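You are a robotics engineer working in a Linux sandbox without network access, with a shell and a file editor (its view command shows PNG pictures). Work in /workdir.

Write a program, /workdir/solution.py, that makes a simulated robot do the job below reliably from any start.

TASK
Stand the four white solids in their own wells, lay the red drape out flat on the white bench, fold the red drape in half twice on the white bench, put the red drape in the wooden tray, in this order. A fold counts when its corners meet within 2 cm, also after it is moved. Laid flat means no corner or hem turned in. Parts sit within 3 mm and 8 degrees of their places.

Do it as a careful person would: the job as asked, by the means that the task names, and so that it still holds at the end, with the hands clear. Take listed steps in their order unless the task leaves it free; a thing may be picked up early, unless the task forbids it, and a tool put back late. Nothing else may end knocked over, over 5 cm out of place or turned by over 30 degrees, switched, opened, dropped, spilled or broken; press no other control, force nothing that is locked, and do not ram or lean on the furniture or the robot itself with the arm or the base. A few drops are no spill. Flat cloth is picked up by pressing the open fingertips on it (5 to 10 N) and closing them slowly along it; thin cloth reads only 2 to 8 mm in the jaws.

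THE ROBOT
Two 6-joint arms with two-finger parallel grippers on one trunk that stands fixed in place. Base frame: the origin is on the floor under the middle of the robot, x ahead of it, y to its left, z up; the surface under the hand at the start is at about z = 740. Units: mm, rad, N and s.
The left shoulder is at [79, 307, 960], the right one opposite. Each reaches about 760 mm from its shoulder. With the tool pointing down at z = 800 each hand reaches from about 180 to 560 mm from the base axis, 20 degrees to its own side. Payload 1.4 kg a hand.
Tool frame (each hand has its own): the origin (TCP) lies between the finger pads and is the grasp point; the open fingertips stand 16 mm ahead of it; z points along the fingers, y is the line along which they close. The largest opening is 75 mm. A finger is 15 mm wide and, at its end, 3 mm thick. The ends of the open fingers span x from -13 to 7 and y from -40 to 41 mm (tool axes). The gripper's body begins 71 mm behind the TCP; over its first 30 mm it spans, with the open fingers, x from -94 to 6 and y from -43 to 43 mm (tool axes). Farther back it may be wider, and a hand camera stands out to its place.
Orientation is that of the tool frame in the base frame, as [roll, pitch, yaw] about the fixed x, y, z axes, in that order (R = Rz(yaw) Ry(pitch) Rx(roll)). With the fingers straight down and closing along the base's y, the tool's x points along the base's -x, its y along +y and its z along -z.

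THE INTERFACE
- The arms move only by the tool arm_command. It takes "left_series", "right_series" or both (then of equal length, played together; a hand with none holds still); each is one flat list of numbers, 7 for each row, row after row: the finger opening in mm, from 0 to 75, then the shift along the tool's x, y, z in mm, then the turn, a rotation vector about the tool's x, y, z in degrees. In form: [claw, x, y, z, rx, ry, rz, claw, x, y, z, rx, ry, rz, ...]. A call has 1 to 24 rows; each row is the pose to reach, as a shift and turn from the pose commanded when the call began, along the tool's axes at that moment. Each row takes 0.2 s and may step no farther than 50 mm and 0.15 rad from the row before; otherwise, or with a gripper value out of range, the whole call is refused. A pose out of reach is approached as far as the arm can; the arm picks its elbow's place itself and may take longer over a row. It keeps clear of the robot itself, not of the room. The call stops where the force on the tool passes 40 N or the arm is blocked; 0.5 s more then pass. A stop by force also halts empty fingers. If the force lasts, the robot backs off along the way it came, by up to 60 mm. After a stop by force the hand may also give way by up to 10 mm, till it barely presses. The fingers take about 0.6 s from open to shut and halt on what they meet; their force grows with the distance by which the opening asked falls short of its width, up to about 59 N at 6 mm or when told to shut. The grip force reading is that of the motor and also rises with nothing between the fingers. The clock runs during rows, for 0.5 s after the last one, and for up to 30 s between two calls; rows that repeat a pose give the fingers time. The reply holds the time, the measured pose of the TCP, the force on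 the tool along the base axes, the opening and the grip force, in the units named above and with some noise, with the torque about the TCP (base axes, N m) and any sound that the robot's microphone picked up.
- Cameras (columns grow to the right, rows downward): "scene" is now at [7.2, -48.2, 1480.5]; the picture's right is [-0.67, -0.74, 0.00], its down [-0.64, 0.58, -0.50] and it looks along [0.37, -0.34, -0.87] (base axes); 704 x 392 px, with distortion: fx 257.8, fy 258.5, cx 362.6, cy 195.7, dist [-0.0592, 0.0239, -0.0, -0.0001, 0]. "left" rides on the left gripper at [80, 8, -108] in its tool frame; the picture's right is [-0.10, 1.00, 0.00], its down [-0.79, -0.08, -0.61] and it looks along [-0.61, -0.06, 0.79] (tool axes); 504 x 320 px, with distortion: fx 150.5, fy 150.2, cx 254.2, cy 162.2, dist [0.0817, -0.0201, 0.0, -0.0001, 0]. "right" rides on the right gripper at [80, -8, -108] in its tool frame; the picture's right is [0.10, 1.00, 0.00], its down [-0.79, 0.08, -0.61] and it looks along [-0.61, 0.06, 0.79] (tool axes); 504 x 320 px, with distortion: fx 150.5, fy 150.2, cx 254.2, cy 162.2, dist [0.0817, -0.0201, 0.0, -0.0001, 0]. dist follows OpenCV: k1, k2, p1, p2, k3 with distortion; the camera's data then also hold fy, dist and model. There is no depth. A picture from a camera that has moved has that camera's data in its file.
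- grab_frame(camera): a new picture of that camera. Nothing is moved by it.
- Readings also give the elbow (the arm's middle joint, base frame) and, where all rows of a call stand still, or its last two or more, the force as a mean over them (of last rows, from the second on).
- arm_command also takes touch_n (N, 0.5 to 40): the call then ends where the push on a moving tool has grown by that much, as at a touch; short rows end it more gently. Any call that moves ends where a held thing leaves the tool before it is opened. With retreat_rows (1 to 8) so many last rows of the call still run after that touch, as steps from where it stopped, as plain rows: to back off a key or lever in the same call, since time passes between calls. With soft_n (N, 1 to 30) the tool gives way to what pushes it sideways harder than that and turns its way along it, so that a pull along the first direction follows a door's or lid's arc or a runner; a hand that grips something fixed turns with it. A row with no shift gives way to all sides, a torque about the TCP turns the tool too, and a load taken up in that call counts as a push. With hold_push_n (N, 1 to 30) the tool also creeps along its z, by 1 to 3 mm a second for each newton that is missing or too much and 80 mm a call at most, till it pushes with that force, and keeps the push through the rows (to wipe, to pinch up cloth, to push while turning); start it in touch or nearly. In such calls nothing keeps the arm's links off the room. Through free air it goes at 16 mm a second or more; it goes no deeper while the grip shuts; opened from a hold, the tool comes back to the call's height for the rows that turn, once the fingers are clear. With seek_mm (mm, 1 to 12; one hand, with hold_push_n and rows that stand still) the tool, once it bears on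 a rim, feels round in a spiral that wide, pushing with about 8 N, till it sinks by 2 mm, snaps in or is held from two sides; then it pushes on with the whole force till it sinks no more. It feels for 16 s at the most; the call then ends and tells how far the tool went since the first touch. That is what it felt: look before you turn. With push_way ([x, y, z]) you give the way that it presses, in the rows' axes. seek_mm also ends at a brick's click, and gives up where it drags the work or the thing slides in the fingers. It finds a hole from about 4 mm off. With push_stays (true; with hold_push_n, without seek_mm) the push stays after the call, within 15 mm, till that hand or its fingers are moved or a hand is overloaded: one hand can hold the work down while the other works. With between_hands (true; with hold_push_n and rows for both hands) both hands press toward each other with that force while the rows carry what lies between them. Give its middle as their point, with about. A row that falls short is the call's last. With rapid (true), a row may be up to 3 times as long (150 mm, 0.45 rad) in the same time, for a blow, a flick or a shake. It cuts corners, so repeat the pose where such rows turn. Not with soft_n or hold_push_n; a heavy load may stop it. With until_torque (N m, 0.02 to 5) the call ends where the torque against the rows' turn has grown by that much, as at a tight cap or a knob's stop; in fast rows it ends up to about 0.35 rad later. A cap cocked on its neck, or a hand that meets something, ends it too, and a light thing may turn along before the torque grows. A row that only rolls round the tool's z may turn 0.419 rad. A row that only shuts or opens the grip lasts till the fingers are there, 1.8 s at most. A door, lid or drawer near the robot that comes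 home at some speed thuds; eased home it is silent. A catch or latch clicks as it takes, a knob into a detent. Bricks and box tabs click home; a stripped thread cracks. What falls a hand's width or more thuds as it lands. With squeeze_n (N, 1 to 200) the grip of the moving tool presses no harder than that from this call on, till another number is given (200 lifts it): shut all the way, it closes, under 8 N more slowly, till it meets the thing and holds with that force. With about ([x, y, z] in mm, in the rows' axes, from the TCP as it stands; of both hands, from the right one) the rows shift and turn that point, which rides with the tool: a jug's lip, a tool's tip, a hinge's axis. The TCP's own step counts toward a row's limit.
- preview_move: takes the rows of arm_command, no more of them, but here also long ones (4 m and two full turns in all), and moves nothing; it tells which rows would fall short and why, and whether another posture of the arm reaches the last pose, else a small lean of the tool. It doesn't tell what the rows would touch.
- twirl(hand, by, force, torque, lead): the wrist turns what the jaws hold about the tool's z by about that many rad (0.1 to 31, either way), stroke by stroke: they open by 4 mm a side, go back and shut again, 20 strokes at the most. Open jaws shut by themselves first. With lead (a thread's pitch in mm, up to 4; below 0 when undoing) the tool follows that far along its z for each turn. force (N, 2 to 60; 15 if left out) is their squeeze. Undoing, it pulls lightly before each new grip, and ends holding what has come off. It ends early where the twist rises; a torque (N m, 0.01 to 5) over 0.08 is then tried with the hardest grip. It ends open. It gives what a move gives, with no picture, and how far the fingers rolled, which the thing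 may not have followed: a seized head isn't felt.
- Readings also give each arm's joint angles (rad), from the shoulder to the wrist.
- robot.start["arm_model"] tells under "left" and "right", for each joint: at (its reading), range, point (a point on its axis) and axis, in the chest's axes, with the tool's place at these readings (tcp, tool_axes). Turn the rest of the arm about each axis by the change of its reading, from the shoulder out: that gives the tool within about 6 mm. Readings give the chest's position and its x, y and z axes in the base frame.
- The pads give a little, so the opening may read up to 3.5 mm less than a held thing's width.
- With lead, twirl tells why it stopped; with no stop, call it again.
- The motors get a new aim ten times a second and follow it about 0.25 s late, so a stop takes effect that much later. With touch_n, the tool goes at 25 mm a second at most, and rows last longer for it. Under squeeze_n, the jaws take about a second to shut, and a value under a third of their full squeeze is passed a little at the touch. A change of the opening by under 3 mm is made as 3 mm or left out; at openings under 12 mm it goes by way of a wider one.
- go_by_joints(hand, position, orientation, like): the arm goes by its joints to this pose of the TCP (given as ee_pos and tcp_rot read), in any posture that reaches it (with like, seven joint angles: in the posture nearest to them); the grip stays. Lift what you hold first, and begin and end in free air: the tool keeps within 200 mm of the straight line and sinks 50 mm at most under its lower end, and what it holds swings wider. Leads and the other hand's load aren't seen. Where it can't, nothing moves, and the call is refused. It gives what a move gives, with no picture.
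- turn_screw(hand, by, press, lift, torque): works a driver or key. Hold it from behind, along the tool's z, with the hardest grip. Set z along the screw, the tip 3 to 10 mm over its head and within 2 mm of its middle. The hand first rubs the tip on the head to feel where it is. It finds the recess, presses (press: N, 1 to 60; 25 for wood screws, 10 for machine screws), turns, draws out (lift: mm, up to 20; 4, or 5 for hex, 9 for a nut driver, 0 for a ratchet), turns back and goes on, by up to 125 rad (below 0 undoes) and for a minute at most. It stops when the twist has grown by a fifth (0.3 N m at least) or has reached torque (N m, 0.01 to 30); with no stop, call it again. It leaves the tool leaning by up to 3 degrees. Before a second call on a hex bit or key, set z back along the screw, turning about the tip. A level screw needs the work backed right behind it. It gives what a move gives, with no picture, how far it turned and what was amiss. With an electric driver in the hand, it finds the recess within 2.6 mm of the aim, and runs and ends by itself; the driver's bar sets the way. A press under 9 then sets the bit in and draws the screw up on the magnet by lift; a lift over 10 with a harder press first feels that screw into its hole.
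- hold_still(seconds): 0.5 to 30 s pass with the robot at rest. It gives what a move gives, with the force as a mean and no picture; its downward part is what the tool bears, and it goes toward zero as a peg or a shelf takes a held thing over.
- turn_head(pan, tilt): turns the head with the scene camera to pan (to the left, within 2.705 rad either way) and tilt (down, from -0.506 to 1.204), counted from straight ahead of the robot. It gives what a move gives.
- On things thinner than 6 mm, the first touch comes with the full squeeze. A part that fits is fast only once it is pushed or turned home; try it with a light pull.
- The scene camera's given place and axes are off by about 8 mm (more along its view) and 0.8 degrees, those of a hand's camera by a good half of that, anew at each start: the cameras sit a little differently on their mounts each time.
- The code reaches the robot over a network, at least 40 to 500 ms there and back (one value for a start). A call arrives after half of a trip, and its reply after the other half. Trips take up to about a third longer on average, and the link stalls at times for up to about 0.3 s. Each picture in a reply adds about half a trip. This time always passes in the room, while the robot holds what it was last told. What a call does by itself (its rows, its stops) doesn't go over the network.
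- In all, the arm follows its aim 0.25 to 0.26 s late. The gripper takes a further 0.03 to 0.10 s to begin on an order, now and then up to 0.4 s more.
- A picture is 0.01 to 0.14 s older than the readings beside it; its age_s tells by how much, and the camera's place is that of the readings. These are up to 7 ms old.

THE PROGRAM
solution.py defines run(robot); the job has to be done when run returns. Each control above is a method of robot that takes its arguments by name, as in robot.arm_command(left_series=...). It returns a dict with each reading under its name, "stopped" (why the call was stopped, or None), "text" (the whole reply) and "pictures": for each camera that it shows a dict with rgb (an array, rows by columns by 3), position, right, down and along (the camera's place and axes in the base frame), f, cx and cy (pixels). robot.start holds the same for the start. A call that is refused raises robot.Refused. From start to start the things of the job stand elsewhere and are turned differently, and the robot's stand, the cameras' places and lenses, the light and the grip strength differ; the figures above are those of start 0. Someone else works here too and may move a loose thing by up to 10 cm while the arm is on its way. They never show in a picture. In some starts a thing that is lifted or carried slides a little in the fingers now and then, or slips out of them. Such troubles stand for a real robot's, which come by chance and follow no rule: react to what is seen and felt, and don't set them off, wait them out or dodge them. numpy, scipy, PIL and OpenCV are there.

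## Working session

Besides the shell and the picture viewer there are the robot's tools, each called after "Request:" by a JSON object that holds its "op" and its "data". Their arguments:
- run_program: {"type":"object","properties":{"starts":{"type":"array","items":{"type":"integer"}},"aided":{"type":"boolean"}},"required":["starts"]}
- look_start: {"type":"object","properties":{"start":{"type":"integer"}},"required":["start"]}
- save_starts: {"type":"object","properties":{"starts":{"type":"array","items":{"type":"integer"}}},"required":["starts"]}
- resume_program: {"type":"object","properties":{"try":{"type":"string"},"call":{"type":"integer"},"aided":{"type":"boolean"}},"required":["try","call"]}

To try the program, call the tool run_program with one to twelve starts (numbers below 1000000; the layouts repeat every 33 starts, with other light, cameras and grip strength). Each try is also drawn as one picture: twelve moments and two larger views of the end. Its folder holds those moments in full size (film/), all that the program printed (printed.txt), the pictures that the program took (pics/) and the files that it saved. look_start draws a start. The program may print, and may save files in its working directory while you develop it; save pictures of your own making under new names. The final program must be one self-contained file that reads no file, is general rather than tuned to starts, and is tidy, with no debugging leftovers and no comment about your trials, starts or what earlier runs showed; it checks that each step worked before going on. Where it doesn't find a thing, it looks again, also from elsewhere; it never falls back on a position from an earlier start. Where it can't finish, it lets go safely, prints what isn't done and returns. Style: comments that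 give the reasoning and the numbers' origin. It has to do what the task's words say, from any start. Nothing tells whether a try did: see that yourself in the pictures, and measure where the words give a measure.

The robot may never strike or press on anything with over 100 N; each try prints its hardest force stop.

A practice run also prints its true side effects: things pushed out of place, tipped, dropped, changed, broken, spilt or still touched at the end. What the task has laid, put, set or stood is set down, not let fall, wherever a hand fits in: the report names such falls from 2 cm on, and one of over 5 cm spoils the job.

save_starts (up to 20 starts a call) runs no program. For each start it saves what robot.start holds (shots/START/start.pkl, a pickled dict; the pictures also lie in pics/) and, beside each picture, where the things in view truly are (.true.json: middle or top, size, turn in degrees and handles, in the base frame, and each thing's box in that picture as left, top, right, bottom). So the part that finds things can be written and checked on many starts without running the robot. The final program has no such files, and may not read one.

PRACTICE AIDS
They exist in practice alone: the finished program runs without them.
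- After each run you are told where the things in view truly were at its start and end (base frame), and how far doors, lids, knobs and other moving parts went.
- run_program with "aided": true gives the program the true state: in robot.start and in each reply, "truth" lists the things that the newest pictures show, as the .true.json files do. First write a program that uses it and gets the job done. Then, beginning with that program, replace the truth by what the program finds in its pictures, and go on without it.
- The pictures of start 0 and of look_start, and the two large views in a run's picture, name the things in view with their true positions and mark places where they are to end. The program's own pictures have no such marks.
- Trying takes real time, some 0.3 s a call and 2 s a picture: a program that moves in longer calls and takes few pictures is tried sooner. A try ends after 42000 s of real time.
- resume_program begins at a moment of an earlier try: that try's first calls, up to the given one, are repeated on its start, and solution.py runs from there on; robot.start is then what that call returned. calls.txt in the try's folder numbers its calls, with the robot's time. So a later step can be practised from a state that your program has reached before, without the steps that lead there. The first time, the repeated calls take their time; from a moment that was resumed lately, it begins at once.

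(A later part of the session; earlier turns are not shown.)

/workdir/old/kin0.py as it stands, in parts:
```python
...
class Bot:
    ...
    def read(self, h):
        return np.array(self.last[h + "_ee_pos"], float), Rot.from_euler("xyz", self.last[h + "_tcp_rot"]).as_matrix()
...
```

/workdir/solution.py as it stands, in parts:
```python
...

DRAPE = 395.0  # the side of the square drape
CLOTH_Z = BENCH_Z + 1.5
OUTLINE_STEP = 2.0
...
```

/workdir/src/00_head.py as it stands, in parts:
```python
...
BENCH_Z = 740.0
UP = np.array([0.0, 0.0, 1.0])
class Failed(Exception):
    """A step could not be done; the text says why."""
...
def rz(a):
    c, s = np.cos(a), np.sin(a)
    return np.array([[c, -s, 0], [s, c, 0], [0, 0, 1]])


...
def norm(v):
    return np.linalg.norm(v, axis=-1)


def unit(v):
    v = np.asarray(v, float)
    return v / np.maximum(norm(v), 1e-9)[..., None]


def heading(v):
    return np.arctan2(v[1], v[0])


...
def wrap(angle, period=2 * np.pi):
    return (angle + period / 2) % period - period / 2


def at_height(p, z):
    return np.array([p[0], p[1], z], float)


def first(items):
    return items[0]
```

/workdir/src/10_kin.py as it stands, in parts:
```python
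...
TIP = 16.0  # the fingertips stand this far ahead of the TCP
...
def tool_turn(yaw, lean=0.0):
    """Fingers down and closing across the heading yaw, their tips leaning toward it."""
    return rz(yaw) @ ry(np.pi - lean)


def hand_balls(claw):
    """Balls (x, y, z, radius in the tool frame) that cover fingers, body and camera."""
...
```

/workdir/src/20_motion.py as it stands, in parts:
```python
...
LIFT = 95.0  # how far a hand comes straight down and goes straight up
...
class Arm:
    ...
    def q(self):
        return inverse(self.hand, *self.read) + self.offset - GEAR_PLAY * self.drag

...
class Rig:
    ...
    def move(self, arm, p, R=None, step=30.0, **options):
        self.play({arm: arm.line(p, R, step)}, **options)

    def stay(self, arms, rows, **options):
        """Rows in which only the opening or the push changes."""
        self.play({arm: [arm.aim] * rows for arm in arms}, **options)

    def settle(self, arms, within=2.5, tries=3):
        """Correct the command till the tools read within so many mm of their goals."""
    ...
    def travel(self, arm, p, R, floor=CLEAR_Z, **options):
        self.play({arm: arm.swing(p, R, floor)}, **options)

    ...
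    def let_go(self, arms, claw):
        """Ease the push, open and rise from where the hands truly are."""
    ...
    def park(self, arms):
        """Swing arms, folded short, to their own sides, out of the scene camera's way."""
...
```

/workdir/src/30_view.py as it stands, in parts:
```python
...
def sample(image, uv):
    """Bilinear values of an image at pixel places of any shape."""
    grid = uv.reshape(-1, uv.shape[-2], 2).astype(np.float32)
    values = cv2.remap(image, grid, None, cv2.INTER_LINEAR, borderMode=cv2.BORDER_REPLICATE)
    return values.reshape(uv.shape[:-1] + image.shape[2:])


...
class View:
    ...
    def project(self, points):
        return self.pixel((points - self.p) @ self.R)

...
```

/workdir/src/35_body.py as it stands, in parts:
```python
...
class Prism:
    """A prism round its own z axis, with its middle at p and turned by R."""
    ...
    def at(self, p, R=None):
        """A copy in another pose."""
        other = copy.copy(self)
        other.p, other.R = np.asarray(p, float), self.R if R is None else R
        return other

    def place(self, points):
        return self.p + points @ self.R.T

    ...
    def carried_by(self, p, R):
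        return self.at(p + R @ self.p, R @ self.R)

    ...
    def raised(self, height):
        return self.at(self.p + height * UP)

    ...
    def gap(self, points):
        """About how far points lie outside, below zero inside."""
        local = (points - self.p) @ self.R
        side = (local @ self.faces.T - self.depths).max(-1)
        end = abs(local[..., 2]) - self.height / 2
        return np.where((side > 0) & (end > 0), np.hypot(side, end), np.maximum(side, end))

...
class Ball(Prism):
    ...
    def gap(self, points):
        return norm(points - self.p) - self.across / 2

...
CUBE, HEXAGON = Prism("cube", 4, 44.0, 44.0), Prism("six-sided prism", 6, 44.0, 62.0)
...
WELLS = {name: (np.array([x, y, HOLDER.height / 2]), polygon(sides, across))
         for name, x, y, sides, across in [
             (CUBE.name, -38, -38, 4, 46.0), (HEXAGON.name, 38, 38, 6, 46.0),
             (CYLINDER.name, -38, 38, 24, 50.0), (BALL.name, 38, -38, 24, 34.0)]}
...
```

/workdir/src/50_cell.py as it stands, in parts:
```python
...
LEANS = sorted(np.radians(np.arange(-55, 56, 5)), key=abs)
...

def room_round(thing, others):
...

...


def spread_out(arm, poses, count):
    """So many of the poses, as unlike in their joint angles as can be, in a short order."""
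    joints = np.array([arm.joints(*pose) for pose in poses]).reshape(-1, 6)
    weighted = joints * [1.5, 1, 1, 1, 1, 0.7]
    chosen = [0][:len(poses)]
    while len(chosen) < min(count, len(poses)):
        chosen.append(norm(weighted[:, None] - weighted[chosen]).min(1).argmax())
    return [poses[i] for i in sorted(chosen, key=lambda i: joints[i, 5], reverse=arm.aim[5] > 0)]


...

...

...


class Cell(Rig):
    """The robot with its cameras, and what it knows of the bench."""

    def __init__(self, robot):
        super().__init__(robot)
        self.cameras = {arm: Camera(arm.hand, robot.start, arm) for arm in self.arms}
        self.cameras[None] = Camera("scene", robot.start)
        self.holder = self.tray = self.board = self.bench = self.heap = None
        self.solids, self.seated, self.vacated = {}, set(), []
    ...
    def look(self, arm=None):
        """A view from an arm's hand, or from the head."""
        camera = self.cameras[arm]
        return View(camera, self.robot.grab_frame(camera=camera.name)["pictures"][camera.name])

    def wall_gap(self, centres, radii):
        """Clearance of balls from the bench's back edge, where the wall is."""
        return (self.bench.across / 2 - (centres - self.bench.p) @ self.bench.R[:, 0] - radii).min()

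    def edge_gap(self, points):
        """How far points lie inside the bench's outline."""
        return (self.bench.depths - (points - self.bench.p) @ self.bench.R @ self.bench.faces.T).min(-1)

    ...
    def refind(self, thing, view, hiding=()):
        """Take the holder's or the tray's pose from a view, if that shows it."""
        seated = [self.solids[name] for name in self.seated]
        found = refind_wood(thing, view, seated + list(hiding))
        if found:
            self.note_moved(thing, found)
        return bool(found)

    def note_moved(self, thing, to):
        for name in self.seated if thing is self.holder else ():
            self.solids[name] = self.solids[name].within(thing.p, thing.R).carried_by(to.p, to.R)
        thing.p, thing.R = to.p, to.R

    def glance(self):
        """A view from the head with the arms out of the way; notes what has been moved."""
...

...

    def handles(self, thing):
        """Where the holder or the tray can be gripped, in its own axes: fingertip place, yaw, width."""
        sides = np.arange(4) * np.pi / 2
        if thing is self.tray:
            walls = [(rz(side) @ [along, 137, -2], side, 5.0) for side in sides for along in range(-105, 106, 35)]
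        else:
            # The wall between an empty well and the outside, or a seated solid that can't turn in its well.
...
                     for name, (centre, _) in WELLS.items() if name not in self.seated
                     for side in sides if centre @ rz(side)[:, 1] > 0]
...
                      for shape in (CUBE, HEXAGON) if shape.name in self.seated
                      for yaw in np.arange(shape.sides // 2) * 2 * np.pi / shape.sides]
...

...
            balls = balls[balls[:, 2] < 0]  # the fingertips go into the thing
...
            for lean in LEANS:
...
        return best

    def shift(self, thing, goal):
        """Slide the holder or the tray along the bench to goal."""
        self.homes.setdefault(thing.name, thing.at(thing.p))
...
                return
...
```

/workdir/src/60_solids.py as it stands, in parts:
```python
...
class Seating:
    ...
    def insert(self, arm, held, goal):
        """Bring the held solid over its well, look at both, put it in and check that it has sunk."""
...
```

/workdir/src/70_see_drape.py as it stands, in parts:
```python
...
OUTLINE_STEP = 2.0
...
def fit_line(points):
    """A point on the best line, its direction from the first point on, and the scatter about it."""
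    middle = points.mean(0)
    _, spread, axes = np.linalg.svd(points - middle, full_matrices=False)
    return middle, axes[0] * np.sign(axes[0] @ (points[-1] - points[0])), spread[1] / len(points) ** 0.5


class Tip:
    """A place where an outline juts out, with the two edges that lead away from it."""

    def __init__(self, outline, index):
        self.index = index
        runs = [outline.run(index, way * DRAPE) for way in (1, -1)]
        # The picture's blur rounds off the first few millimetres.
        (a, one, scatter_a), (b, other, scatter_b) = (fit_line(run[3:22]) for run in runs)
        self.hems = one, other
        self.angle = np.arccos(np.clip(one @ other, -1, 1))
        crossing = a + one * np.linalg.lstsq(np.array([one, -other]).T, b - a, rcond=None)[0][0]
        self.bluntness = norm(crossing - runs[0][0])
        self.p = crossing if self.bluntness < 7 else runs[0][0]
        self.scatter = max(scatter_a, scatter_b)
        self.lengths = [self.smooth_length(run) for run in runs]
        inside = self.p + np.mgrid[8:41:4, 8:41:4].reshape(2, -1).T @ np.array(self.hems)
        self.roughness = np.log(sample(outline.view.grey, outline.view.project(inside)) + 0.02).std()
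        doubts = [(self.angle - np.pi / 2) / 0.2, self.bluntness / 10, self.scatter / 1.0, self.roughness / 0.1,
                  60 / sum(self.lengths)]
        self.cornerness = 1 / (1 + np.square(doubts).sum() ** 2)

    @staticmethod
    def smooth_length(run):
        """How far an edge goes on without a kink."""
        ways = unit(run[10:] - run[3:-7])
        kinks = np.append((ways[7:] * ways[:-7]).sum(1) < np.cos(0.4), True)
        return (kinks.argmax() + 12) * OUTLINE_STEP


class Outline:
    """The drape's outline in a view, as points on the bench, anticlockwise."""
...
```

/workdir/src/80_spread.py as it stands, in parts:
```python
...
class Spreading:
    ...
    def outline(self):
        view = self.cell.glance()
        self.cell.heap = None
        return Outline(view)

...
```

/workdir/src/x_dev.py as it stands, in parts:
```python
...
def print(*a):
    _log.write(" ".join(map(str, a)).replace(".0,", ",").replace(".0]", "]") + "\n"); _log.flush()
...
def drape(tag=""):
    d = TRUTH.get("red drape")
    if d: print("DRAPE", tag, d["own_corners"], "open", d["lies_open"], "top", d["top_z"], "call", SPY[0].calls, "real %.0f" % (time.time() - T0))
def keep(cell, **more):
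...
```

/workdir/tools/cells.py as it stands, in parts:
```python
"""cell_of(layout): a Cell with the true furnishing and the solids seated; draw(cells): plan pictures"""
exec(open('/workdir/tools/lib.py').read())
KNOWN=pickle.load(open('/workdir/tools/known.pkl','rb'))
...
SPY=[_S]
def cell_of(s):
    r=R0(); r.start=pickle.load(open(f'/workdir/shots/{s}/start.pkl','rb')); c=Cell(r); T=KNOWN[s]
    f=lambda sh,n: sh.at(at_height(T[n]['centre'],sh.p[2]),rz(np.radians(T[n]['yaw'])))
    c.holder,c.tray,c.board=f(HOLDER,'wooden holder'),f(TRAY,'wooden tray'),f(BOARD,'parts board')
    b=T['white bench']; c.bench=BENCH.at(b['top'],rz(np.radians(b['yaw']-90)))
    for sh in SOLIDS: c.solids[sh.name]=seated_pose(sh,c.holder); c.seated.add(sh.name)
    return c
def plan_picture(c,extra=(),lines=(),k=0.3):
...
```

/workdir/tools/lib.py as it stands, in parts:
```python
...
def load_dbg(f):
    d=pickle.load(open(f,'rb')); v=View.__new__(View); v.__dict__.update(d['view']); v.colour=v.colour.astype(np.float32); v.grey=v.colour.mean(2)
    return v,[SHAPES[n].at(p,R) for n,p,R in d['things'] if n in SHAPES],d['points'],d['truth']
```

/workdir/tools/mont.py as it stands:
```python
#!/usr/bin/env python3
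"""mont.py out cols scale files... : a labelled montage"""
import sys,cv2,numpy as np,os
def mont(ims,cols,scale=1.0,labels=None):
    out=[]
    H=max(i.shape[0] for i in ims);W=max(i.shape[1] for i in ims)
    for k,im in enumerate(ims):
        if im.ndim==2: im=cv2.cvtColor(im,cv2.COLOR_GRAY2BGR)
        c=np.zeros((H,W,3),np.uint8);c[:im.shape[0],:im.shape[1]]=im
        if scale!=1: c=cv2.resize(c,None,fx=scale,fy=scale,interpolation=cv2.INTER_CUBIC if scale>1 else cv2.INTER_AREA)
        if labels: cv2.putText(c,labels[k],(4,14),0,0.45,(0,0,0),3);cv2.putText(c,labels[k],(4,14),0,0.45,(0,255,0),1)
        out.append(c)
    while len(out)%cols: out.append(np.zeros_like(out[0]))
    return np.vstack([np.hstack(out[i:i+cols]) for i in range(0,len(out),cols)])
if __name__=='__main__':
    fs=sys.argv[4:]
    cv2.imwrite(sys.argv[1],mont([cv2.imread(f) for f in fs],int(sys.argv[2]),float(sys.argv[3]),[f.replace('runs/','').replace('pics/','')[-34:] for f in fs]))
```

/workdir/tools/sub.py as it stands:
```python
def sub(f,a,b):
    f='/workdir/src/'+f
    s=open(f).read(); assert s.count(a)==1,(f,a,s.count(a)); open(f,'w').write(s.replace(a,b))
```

View /workdir/v/a.png

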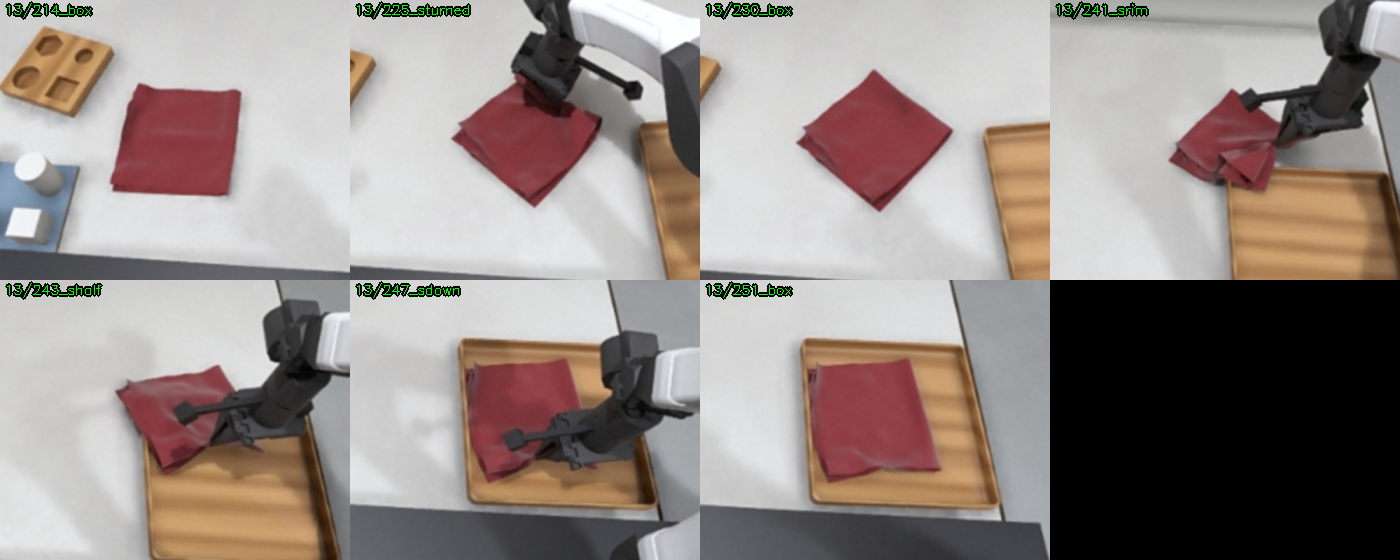

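```bash
cd /workdir
cat > src/65_room.py <<'E'
# ---------------------------------------------------------------- making room

DRAPE = 395.0  # the side of the square drape
SHEET = Prism("drape", 4, DRAPE, 0.1)
PINCH_REACH = 662.0  # from a shoulder to a corner; farther out the hand's camera meets the bench
HIDDEN_X = 190.0     # nearer than this, the robot's plate hides the bench from the head
ROOM = 30.0          # wanted round the flat drape, which lands within 20 mm of its aim


def pinched(margin, ample):
    """A cost that is zero for an ample margin, 1 for none and infinite for less."""
    return np.inf if margin < 0 else max(0.0, 1 - margin / ample) ** 2


def site_cost(cell, site):
    """How bad a place is for the flat drape; its x axis is the way in which the drape is drawn out."""
    corners = site.place(site.corners[:4])
    reaches = norm((corners - np.repeat([cell.left.shoulder, cell.right.shoulder], 2, 0))[:, :2])
    cost = pinched(PINCH_REACH - reaches.max(), 70) + pinched(corners[:, 0].min() - HIDDEN_X, 30)
    if cost == np.inf:
        return cost
    beside_holder = room_round(site, [cell.holder]) - ROOM / 2
    # The tray is easy to shift; the filled holder is left alone if at all possible.
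    return (cost + pinched(cell.edge_gap(corners).min() - 8, ROOM) + pinched(cell.wall_gap(corners, 0) - 40, ROOM)
            + pinched(room_round(site, [cell.board]) - 8, ROOM) + 1.5 * site.yaw ** 2
            + min(pinched(beside_holder, 40), 1.5 + abs(beside_holder) / 25)
            + max(0.0, ROOM - room_round(site, [cell.tray])) / 300)


def free_places(cell, thing, within):
    """The poses on the bench to which the holder or the tray can slide straight, the nearest first."""
    steps = np.arange(-15, 16) * within / 15
    turns = (0.0, wrap(cell.bench.yaw - thing.yaw, np.pi / 2))[:1 + (thing is cell.tray)]
    others = cell.neighbours(thing)
    least = min(8.0, room_round(thing, others) - 1)
    for x, y, turn in sorted(itertools.product(steps, steps, turns), key=lambda m: np.hypot(*m[:2]) + 150 * abs(m[2])):
        way = [thing.at(thing.p + [t * x, t * y, 0], rz(t * turn) @ thing.R) for t in (1, 0.75, 0.5, 0.25)]
        corners = way[0].place(thing.corners)
        if (cell.edge_gap(corners).min() > -10 and cell.wall_gap(corners, 0) > 20
                and all(room_round(pose, others) > least for pose in way)):
            yield way[0]


def nearest_place(cell, thing, within, suits):
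    """The nearest free place that suits and to which a hand can bring the thing, or None."""
    if suits(thing):
        return thing
    tried = []
    for goal in free_places(cell, thing, within):
        if all(norm(goal.p - p) > within / 8 for p in tried) and suits(goal):
            if cell.shift_plan(thing, goal)[0] > 0:
                return goal
            tried.append(goal.p)
            if len(tried) == 6:
                break
    return None


def plan_site(cell):
    """Where to lay the drape out, and where the holder and the tray must stand for that."""
    sites = [SHEET.at([x, y, BENCH_Z], rz(np.radians(yaw)))
             for x, y, yaw in itertools.product(range(390, 521, 10), range(-450, 451, 10), range(-30, 31, 5))]
    tried = []
    for cost, site in sorted(((site_cost(cell, site), site) for site in sites), key=first):
        if cost == np.inf:
            break
        if all(norm(site.p - p) > 15 for p in tried):
            tried.append(site.p)
            goals = {thing: nearest_place(cell, thing, within, lambda goal: room_round(goal, [site]) > least(goal))
                     for thing, within, least in ((cell.holder, 120, lambda goal: ROOM / (1 + (goal is cell.holder))),
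                                                  (cell.tray, 240, lambda goal: ROOM - 5))}
            if all(goals.values()):
                print("site", site.p[:2], round(np.degrees(site.yaw)), "%.2f" % cost, len(tried), [(goal.p - thing.p)[:2] for thing, goal in goals.items()])  # dev
                return site, goals
    raise Failed("there is no room to lay the drape out")
E
python3 - <<'E'
import sys; sys.path.insert(0,'/workdir/tools')
from sub import sub
sub('70_see_drape.py','DRAPE = 395.0  # the side of the square drape\n','')
s=open('/workdir/src/50_cell.py').read()
a=s.index('def room_round'); b=s.index('def spread_out')
s=s[:a]+'''def room_round(thing, others):
    """The least gap, seen from above, between a thing and the others; below zero where they overlap."""
    def beyond(a, b):
        return (((b.place(b.corners) - a.p) @ a.R @ a.faces.T).min(0) - a.depths).max()

    return min(max(beyond(thing, other), beyond(other, thing)) for other in others)


'''+s[b:]
a=s.index('    def handles')
s=s[:a]+'''    def neighbours(self, thing):
        """What stays where it is when the holder or the tray is shifted."""
        return [other for other in self.obstacles(but=thing) if thing.gap(at_height(other.p, thing.p[2])) > 0]

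    def handles(self, thing):
        """Where the holder or the tray can be gripped, in its own axes: fingertip place, yaw, width."""
        sides = np.arange(4) * np.pi / 2
        if thing is self.tray:
            walls = [(rz(side) @ [along, 137, -2], side, 5.0) for side in sides for along in range(-105, 106, 35)]
        else:
            # The wall between an empty well and the outside, or a seated solid that can't turn in its well.
            walls = [(centre + rz(side) @ [0, 29, -10], side, 16.0)
                     for name, (centre, _) in WELLS.items() if name not in self.seated
                     for side in sides if centre @ rz(side)[:, 1] > 0]
            walls += [(WELLS[shape.name][0] + 10 * UP, yaw, shape.across)
                      for shape in (CUBE, HEXAGON) if shape.name in self.seated
                      for yaw in np.arange(shape.sides // 2) * 2 * np.pi / shape.sides]
        return [Handle(point, yaw + flip, width) for point, yaw, width in walls for flip in (0, np.pi)]

    def shift_plan(self, thing, goal):
        """The ease, arm, handle and lean of the easiest way to slide the holder or the tray to goal."""
        best, fixed = (-np.inf,), self.neighbours(thing)
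        for arm, handle in itertools.product(self.arms, self.handles(thing)):
            balls = hand_balls(handle.opening)
            balls = balls[balls[:, 2] < 0]  # the fingertips go into the thing
            near = [other for other in self.obstacles() if other is thing or other.gap(thing.place(handle.point)) > 0]
            lever = norm(np.cross(thing.R @ handle.point, unit(goal.p - thing.p)))
            for lean in LEANS:
                ease = np.inf
                for body, obstacles in ((thing, near), (goal, fixed), (goal.at((thing.p + goal.p) / 2), fixed)):
                    if ease > best[0]:
                        ease = min(ease, self.ease(arm, *handle.pose(body, lean), balls, obstacles) - lever / 600)
                best = max(best, (ease, arm, handle, lean), key=first)
        return best

    def shift(self, thing, goal):
        """Slide the holder or the tray along the bench to goal."""
        self.homes.setdefault(thing.name, thing.at(thing.p))
        for _ in range(5):
            if norm(thing.p - goal.p) < 12 and abs(wrap(thing.yaw - goal.yaw)) < 0.15:
                return
            ease, arm, handle, lean = self.shift_plan(thing, goal)
            print("shift", thing.name, (goal.p - thing.p)[:2], round(np.degrees(wrap(goal.yaw - thing.yaw))), "%.2f" % ease, arm.hand, handle.point, handle.width, round(np.degrees(lean)), "call", SPY[0].calls)  # dev
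            if ease < -0.1:
                break
            try:
                self.slide(thing, goal, arm, handle, lean)
            except Stopped as trouble:
                print(f"Shifting the {thing.name} was stopped: {trouble}")
                self.let_go([arm], handle.opening)
                self.glance()
        raise Failed(f"the {thing.name} could not be shifted")

    def slide(self, thing, goal, arm, handle, lean):
        """One try at shifting; it ends early if the thing is not where it was."""
        self.park([other for other in self.arms if other is not arm])
        self.travel(arm, *handle.pose(thing.raised(LIFT), lean), claw=handle.opening, rest=3)
        before = thing.p
        if not self.refind(thing, self.look(arm)) or norm(thing.p - before) > 20:
            self.refind(thing, self.glance())
            if norm(thing.p - before) > 12:
                return
            self.travel(arm, *handle.pose(thing.raised(LIFT), lean), rest=0)
        self.move(arm, *handle.pose(thing.raised(28), lean), step=15)
        self.settle([arm])
        self.move(arm, *handle.pose(thing, lean), step=6, rest=1)
        self.stay([arm], 4, claw=0.0)
        print("   width", arm.width)  # dev
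        if abs(arm.width - handle.width) < 3 + 0.3 * handle.width:
            held = thing.within(*arm.pose)
            self.move(arm, *handle.pose(goal.raised(1), lean), step=8)
            self.settle([arm], within=6)
            if arm.width > handle.width / 4:
                self.note_moved(thing, goal.at(at_height(held.carried_by(*arm.pose).p, thing.p[2])))
        self.let_go([arm], handle.opening - 8)
        if not self.refind(thing, self.look(arm)):
            self.refind(thing, self.glance())
'''
s=s.replace('''class Cell(Rig):''','''class Handle:
    """A grip on the holder or the tray: the fingertips' place and the hand's yaw in the thing's axes."""

    def __init__(self, point, yaw, width):
        self.point, self.yaw, self.width, self.opening = point, yaw, width, width + 24

    def pose(self, thing, lean):
        R = tool_turn(thing.yaw + self.yaw, lean)
        return thing.place(self.point) - TIP * R[2, 2] * UP, R


class Cell(Rig):''')
open('/workdir/src/50_cell.py','w').write(s)
E
cat > /tmp/site.py <<'E'
exec(open('/workdir/tools/cells.py').read())
ims=[];S=[int(a) for a in sys.argv[2:]]
for s in S:
    c=cell_of(s); t0=time.time(); print(s,end=' ')
    c.heap=Prism('drape',4,170,65,top=65).at(at_height(KNOWN[s]['red drape']['centre'],772),c.bench.R)
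    try: site,goals=plan_site(c); ims.append(plan_picture(c,[(site,(0,0,255))]+[(g,(0,160,0)) for g in goals.values()],k=0.23))
    except Failed as e: print(e); ims.append(plan_picture(c,k=0.23))
    if time.time()-t0>10: print('   slow %.0f s'%(time.time()-t0))
cv2.imwrite('/workdir/v/%s.png'%sys.argv[1],mont(ims,4,1,[str(s) for s in S]))
E
(timeout 550 python3 /tmp/site.py b 1 2 3 5 6 8 9 10 11 13 14 15 17 18 19 21 22 23 25 26 27 28 29 31 32 > /tmp/b.txt 2>&1 &); timeout 550 python3 /tmp/site.py a 0 4 7 12 16 20 24 30; sleep 20; cat /tmp/b.txt; sed -n '/^def refind_wood/,/^def /p' src/*.py | head -40
```

```text
0 site [ 410. -250.] 5 4.30 1 [array([56., 24.]), array([-80.,  16.])]
4 site [ 440. -320.] 15 4.05 1 [array([48.,  0.]), array([-48.,   0.])]
7 site [ 420. -280.] 10 6.12 5 [array([96.,  8.]), array([-32., -32.])]
12 site [ 440. -310.] 15 1.55 1 [array([0., 0.]), array([-80.,   0.])]
16 site [ 400. -280.] 0 3.95 1 [array([ 8., 40.]), array([-64.,   0.])]
20 site [ 410. -290.] 5 5.82 2 [array([56., 56.]), array([-128.,   32.])]
24 site [ 440. -320.] 15 4.93 1 [array([64., 24.]), array([-48.,   0.])]
30 there is no room to lay the drape out
def refind_wood(thing, view, others):
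    """The holder or the tray as a view shows it, also if it was moved; None if it isn't seen."""
    def fitted(p, yaw):
        fit = fit_solid(thing.at(at_height(p, thing.rest_z), rz(yaw)), [view], others,
                        (15, 15, 1, 0.004, 0.004, 0.2), (7, 5, 4, 3, 2, 2), edges=wood_edges)
        _, _, distance, weight = next(wood_edges(fit, view, others, 2))
        uv = seen_edges(fit, view, others, outline_only=True)[1]
        visible = sample(view.open & ~view.red, uv).sum() if len(uv) else 0
        return weight @ (abs(distance) < 1.2) / (visible + 10), fit

    share, fit = fitted(thing.p, thing.yaw)
    if share < 0.55:
        wood, bare = (from_above(view, mask, thing.rest_z) for mask in (view.wood, view.white))
        wood[norm((MAP - thing.p)[..., :2]) > thing.across * 0.7 + 120] = 0
        found = find_square(thing, wood - bare / 4, -wood)[0]
        again = fitted(found.p, thing.yaw + wrap(found.yaw - thing.yaw, np.pi / 2))
        if again[0] > share + 0.05:
            share, fit = again
    print("   refind", thing.name, "%.2f" % share, miss(fit))  # dev
    return fit if share > 0.33 else None


def resting_turns(shape):
```

View /workdir/v/a.png

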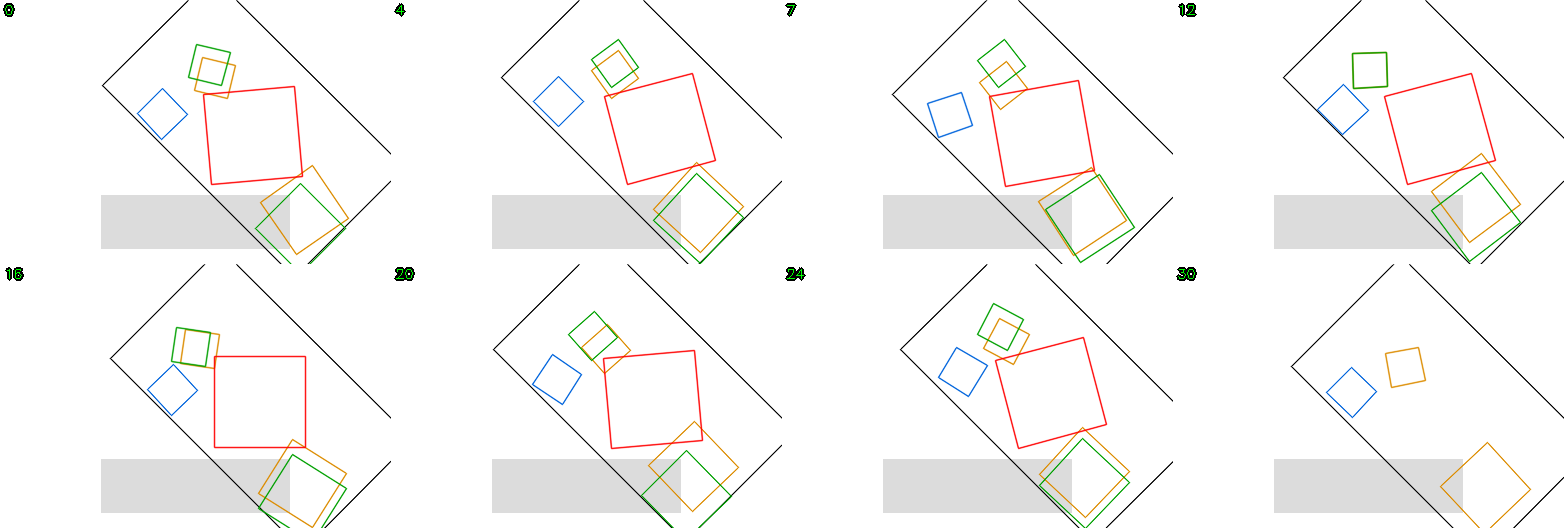

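```bash
cd /workdir && sed -i 's/(cell.holder, 120,/(cell.holder, 180,/' src/65_room.py && timeout 300 python3 /tmp/site.py a 30; sleep 45; cat /tmp/b.txt | sed 's/array//g'; sed -n 1,60p src/45_find_solids.py
```

```text
30 site [ 420. -280.] 10 8.29 1 [array([156.,   0.]), array([0., 0.])]
1 site [430. 150.] -5 0.04 1 [([0., 0.]), ([0., 0.])]
2 site [430. 180.] -5 0.79 1 [([0., 0.]), ([   0., -192.])]
3 site [420.  90.] 0 0.00 1 [([0., 0.]), ([0., 0.])]
5 site [440.  70.] -5 0.62 1 [([0., 0.]), ([   0., -192.])]
6 site [420.  80.] 0 0.42 1 [([0., 0.]), ([   0., -112.])]
8 site [430. 150.] -5 0.88 6 [([0., 0.]), ([ -32., -176.])]
9 site [420.  90.] 0 0.62 1 [([0., 0.]), ([   0., -176.])]
10 site [430. 140.] -5 0.56 1 [([0., 0.]), ([   0., -144.])]
11 site [430. 170.] -5 0.09 1 [([0., 0.]), ([-16.,   0.])]
13 site [440. 130.] -5 0.17 1 [([0., 0.]), ([  0., -48.])]
14 site [420.  60.] 0 0.52 1 [([0., 0.]), ([   0., -128.])]
15 site [440.  90.] -5 0.45 1 [([0., 0.]), ([   0., -112.])]
17 site [430. 150.] -5 0.20 1 [([0., 0.]), ([  0., -48.])]
18 site [420. 120.] 0 0.43 1 [([0., 0.]), ([   0., -128.])]
19 site [420. 130.] 0 0.36 1 [([0., 0.]), ([  0., -96.])]
21 site [420. 140.] 0 0.39 1 [([0., 0.]), ([  0., -96.])]
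22 site [450.  60.] -5 1.62 61 [([0., 0.]), ([ -32., -176.])]
   slow 26 s
23 site [440. 110.] -5 0.17 1 [([0., 0.]), ([  0., -48.])]
25 site [430. 180.] -5 0.54 1 [([0., 0.]), ([ -16., -128.])]
26 site [420. 110.] 0 0.30 1 [([0., 0.]), ([  0., -96.])]
27 site [430. 180.] -5 0.58 1 [([0., 0.]), ([ -16., -112.])]
28 site [430. 180.] -5 0.49 1 [([0., 0.]), ([   0., -112.])]
29 site [420. 110.] 0 0.52 1 [([0., 0.]), ([   0., -144.])]
31 site [430.  60.] -5 0.84 12 [([0., 0.]), ([ -16., -160.])]
32 site [430.  50.] -5 0.33 6 [([0., 0.]), ([-16., -48.])]
# -------------------------------------------------------- finding the solids
# White on a white bench, the solids show only by their shading. A pose is
# therefore judged by how well its edges lie along edges in several views.

LEAN_ON_BOARD = np.radians(15)  # the tilt of a solid with one side of its foot on the board


def edge_evidence(view, blur):
    """Per pixel: an edge's doubled direction and clearness, a colour no solid has, free sight."""
    if blur not in view.evidence:
        image = cv2.GaussianBlur(np.log(view.colour + 0.3), (0, 0), blur)
        gx, gy = (cv2.Sobel(image, -1, i, 1 - i, scale=1 / 8) for i in (1, 0))
        xx, yy, xy = (gx * gx).mean(2), (gy * gy).mean(2), (gx * gy).mean(2)
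        # Weak edges count as much as strong ones, unless they are grain or a strong one's flank.
        scale = 0.5 * (xx + yy + cv2.GaussianBlur(xx + yy, (0, 0), 2 * blur)) + 0.008 ** 2
        layers = (xx - yy) / scale, 2 * xy / scale, ~view.white, view.open
        view.evidence[blur] = np.float32(np.dstack(layers) * view.open[..., None])
    return view.evidence[blur]


def seen_edges(solid, view, others, outline_only=False):
    points, along, out = solid.edges(view.p, outline_only) @ solid.R.T
    points += solid.p
    free = (points - view.p) @ view.R[:, 2] > 20
    for other in others:
        free &= ~other.hides(view.p, points)
    return points[free], *view.normals(points[free], along[free], out[free])


def solid_score(solid, views, others=(), shifts=np.zeros((1, 3)), blur=0.6):
    """How well the solid fits at each shift: about 0 by chance, 1 for clear edges all round."""
    total, count = 0.0, 8.0 * len(views)
    for view in views:
        points, _, normal = seen_edges(solid, view, others)
        if len(points):
            uv = view.pixel(np.float32((points - view.p) @ view.R) + np.float32(shifts @ view.R)[:, None])
            evidence = edge_evidence(view, blur)
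            on, within = sample(evidence, uv), sample(evidence, uv - np.float32(2.5 * normal))
            nx, ny = normal.T
            total = total + on[..., 0] @ (nx * nx - ny * ny) + on[..., 1] @ (2 * nx * ny)
            total = total - 1.5 * within[..., 2].sum(1)
            count = count + on[..., 3].sum(1)
    return total / count * np.ones(len(shifts))


def any_edges(solid, view, others, reach):
    """A solid's edge points, their normals in a view, the way to the nearest edges, and weights."""
    points, uv, normal = seen_edges(solid, view, others)
    if len(points):
        distance, strength = view.seek_edges(uv, normal, None, reach)
        yield points, normal, distance, sample(view.open, uv) * strength / (strength + 0.03)


def wood_edges(thing, view, others, reach):
    """Like any_edges, but for the holder or the tray."""
    for match in wood_matches(view, thing, reach):
        points, free = thing.place(match.points), np.ones(len(match.points), bool)
        for other in others:
            free &= ~other.hides(view.p, points)
        yield points, match.normal, -match.misses(), 1.0 * free
```

```bash
cd /workdir && python3 - <<'E'
s=open('/workdir/src/70_see_drape.py').read()
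s=s.rstrip('\n')+'''

    def bare(self):
        """The points that have the bench beside them, not a hand or its shadow on the cloth."""
        out = np.cross(unit(np.roll(self.points, -3, 0) - np.roll(self.points, 3, 0)), UP)
        return self.points[sample(self.view.open & self.view.white, self.view.project(self.points + 10 * out)) > 0]

    def corner_near(self, guess, within):
        tips = [tip for tip in self.tips() if norm(tip.p - guess) < within and abs(tip.angle - np.pi / 2) < 0.5]
        if not tips:
            raise Failed("a corner of the drape does not lie where it should")
        return min(tips, key=lambda tip: norm(tip.p - guess) / within - tip.cornerness).p


class Quad:
    """Four corners fitted to an outline, anticlockwise from the far left one as seen along yaw."""

    def __init__(self, outline, yaw):
        self.outline = outline
        box = cv2.boxPoints(cv2.minAreaRect(np.float32(outline.points[:, :2])))
        ways = sorted(box - box.mean(0), key=lambda way: (heading(way) - yaw) % (2 * np.pi))
        # Each corner is the point that lies farthest out between the box's two sides there.
        ends = [(outline.points[:, :2] @ (unit(way - ways[i - 1]) + unit(way - ways[i - 3]))).argmax()
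                for i, way in enumerate(ways)]
        runs = [outline.run(a, max(30, (b - a) % len(outline.points)) * OUTLINE_STEP)
                for a, b in zip(ends, np.roll(ends, -1))]
        self.corners = np.array([crossing(fit_line(runs[i - 1][-60:-8]), fit_line(runs[i][8:60])) for i in range(4)])
        sides = np.roll(self.corners, -1, 0) - self.corners
        self.p, self.lengths, self.out = self.corners.mean(0), norm(sides), np.cross(unit(sides), UP)
        self.middles = self.corners + sides / 2
        self.blunt = cdist(self.corners, outline.points).min(1)
        self.waves = np.array([abs((run[8:-8] - corner) @ out).max()
                               for run, corner, out in zip(runs, self.corners, self.out)])
        print("   quad", self.p[:2], "len", self.lengths, "blunt", self.blunt, "waves", self.waves, "area %.3f" % (outline.area / DRAPE ** 2))  # dev
'''
s=s.replace('''class Tip:''','''def crossing(one, other):
    """Where two fitted lines meet."""
    return one[0] + one[1] * np.linalg.lstsq(np.array([one[1], -other[1]]).T, other[0] - one[0], rcond=None)[0][0]


class Tip:''')
s=s.replace('''        (a, one, scatter_a), (b, other, scatter_b) = (fit_line(run[3:22]) for run in runs)
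        self.hems = one, other
        self.angle = np.arccos(np.clip(one @ other, -1, 1))
        crossing = a + one * np.linalg.lstsq(np.array([one, -other]).T, b - a, rcond=None)[0][0]
        self.bluntness = norm(crossing - runs[0][0])
        self.p = crossing if self.bluntness < 7 else runs[0][0]
        self.scatter = max(scatter_a, scatter_b)
''','''        lines = [fit_line(run[3:22]) for run in runs]
        _, self.hems, scatters = zip(*lines)
        self.angle = np.arccos(np.clip(np.dot(*self.hems), -1, 1))
        self.bluntness = norm(crossing(*lines) - runs[0][0])
        self.p = crossing(*lines) if self.bluntness < 7 else runs[0][0]
        self.scatter = max(scatters)
''')
open('/workdir/src/70_see_drape.py','w').write(s)
exec(open('/workdir/tools/lib.py').read()); np.set_printoptions(precision=1)
for f in sorted(glob.glob('runs/02[4-7]*/dbg*end.pkl'))+glob.glob('runs/03[01]*/dbg*_A.pkl')+glob.glob('runs/031*/dbg*Asover.pkl')+glob.glob('runs/04[34]*/dbg*_B.pkl')+glob.glob('runs/04[67]*/dbg*_C.pkl')+sorted(glob.glob('runs/048*/dbg*_box.pkl')):
    v,_,_,T=load_dbg(f); d=T['red drape']; print(f[5:-4],d['own_corners'],d['lies_open']); q=Quad(Outline(v),0); print('      ',q.corners[:,:2].round().tolist())
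E
```

```text
025_start3/dbg_143_end [[195.0, 137.0, 755.0], [206.0, 276.0, 754.0], [242.0, -74.0, 744.0], [455.0, 112.0, 756.0]] 0.37
   quad [322.4  99.6] len [313.6 393.8 305.4  46.7] blunt [ 1.6 21.8 26.6  0.7] waves [10.7 22.2  6.7  3.6] area 0.364
       [[455.0, 120.0], [198.0, 299.0], [191.0, -95.0], [446.0, 74.0]]
026_start1/dbg_171_end [[609.0, 283.0, 741.0], [231.0, 304.0, 741.0], [206.0, -64.0, 741.0], [579.0, -99.0, 741.0]] 0.92
   quad [409.8 108.1] len [373.4 375.7 380.9 381.1] blunt [8.1 1.8 7.5 3.8] waves [ 1.8 21.  13.2  7.3] area 0.921
       [[615.0, 284.0], [243.0, 309.0], [201.0, -65.0], [580.0, -95.0]]
026_start11/dbg_160_end [[241.0, 320.0, 741.0], [229.0, -74.0, 741.0], [539.0, -85.0, 741.0], [612.0, 281.0, 741.0]] 0.87
   quad [410.7 114.9] len [360.6 399.2 349.3 385.1] blunt [4.4 4.5 2.5 1.6] waves [6.1 2.8 3.3 8.1] area 0.890
       [[597.0, 298.0], [237.0, 324.0], [230.0, -75.0], [579.0, -87.0]]
026_start13/dbg_150_end [[607.0, 311.0, 742.0], [227.0, 316.0, 742.0], [213.0, -78.0, 741.0], [602.0, -80.0, 744.0]] 0.99
   quad [410.3 118.2] len [381.9 396.6 389.5 390.4] blunt [1.4 2.1 4.5 1.2] waves [1.8 4.1 2.3 2.7] area 0.980
       [[605.0, 315.0], [223.0, 315.0], [212.0, -81.0], [602.0, -76.0]]
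026_start21/dbg_142_end [[279.0, -77.0, 741.0], [277.0, 304.0, 751.0], [578.0, 308.0, 741.0], [601.0, -64.0, 754.0]] 0.84
   quad [423.5 121.9] len [326.8 399.5 359.8 385.3] blunt [0.4 4.3 3.  5.4] waves [ 7.2  0.8  8.4 22.5] area 0.843
       [[581.0, 317.0], [255.0, 319.0], [249.0, -81.0], [609.0, -67.0]]
026_start23/dbg_178_end [[632.0, 283.0, 745.0], [255.0, 291.0, 751.0], [240.0, -85.0, 741.0], [611.0, -69.0, 741.0]] 0.94
   quad [428.9  98.1] len [385.8 387.  356.3 383.2] blunt [ 1.2 10.8  1.  14.9] waves [ 2.8  4.6  8.8 12.2] area 0.939
       [[631.0, 281.0], [246.0, 300.0], [242.0, -87.0], [598.0, -101.0]]
026_start3/dbg_162_end [[229.0, 267.0, 741.0], [595.0, 237.0, 741.0], [543.0, 3.0, 741.0], [228.0, -47.0, 749.0]] 0.84
   quad [409.5 101.1] len [361.8 355.  364.8 316.5] blunt [3.2 6.3 2.8 8.1] waves [ 6.3  7.3 25.1 13.5] area 0.832
       [[590.0, 263.0], [228.0, 275.0], [228.0, -80.0], [592.0, -53.0]]
031_start13/dbg_188_A [[477.0, 321.0, 747.0], [489.0, 327.0, 741.0], [502.0, -63.0, 741.0], [489.0, -53.0, 750.0]] 0.5
   quad [399.  131.5] len [189.  401.7 191.1 396. ] blunt [3.4 0.7 3.  4.5] waves [2.7 6.1 0.7 2.4] area 0.492
       [[487.0, 333.0], [298.0, 329.0], [311.0, -73.0], [501.0, -63.0]]
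031_start13/dbg_179_Asover [[467.0, 303.0, 756.0], [489.0, 328.0, 741.0], [502.0, -63.0, 741.0], [468.0, -45.0, 762.0]] 0.49
   quad [399.5 132.8] len [186.7 402.6 191.  381. ] blunt [ 6.3  0.9  2.6 12. ] waves [ 9.3  6.5 10.4  2.2] area 0.485
       [[487.0, 327.0], [300.0, 330.0], [310.0, -72.0], [501.0, -54.0]]
044_start13/dbg_214_B [[484.0, 316.0, 747.0], [493.0, 321.0, 741.0], [482.0, 311.0, 758.0], [477.0, 312.0, 755.0]] 0.25
   quad [400.1 227.9] len [189.9 189.8 204.6 199.4] blunt [10.2  0.8  7.3  1.4] waves [8.  0.8 3.1 4.8] area 0.242
       [[490.0, 333.0], [300.0, 317.0], [303.0, 127.0], [508.0, 135.0]]
043_start13/dbg_213_B [[481.0, 318.0, 747.0], [489.0, 324.0, 741.0], [493.0, 309.0, 764.0], [482.0, 312.0, 750.0]] 0.26
   quad [396.3 229.5] len [204.7 196.9 201.3 196. ] blunt [4.5 7.2 5.6 3.1] waves [3.9 1.  2.8 4.4] area 0.257
       [[497.0, 328.0], [293.0, 327.0], [297.0, 131.0], [498.0, 132.0]]
047_start13/dbg_240_C [[416.0, -166.0, 751.0], [421.0, -162.0, 746.0], [433.0, -187.0, 761.0], [415.0, -174.0, 754.0]] 0.26
   quad [ 343.  -277.3] len [203.  198.5 195.2 205.2] blunt [6.1 2.5 2.6 2.2] waves [1.2 2.1 1.8 7.7] area 0.262
       [[427.0, -161.0], [227.0, -194.0], [262.0, -389.0], [456.0, -365.0]]
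046_start13/dbg_242_C [[402.0, -151.0, 761.0], [403.0, -169.0, 754.0], [399.0, -141.0, 770.0], [395.0, -150.0, 753.0]] 0.15
   quad [ 373.  -240.6] len [ 73.8 188.3 172.5 206.6] blunt [ 2.  11.7  0.8 24.5] waves [ 2.8  5.  16.4 19. ] area 0.142
       [[456.0, -192.0], [406.0, -137.0], [257.0, -252.0], [373.0, -381.0]]
048_start13/dbg_214_box [[481.0, 318.0, 747.0], [489.0, 324.0, 741.0], [493.0, 309.0, 764.0], [482.0, 312.0, 750.0]] 0.26
   quad [396.2 229.6] len [205.  196.6 200.9 196. ] blunt [4.6 7.3 5.  2.7] waves [3.8 0.9 3.1 4.3] area 0.257
       [[498.0, 328.0], [293.0, 327.0], [297.0, 131.0], [498.0, 132.0]]
048_start13/dbg_230_box [[420.0, 202.0, 747.0], [420.0, 211.0, 741.0], [444.0, 201.0, 755.0], [426.0, 197.0, 751.0]] 0.26
   quad [439.6  76.1] len [200.6 202.9 198.5 192.6] blunt [2.  7.1 3.2 5.5] waves [6.  1.5 1.5 2.6] area 0.255
       [[578.0, 90.0], [423.0, 218.0], [299.0, 58.0], [458.0, -61.0]]
048_start13/dbg_251_box [[417.0, -178.0, 766.0], [423.0, -168.0, 768.0], [431.0, -183.0, 770.0], [413.0, -173.0, 767.0]] 0.25
   quad [ 346.9 -274.1] len [206.3 189.  199.8 182.4] blunt [5.3 7.  3.2 1.4] waves [ 8.2 17.7  1.4  2.9] area 0.238
       [[435.0, -172.0], [230.0, -192.0], [262.0, -379.0], [460.0, -353.0]]
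```

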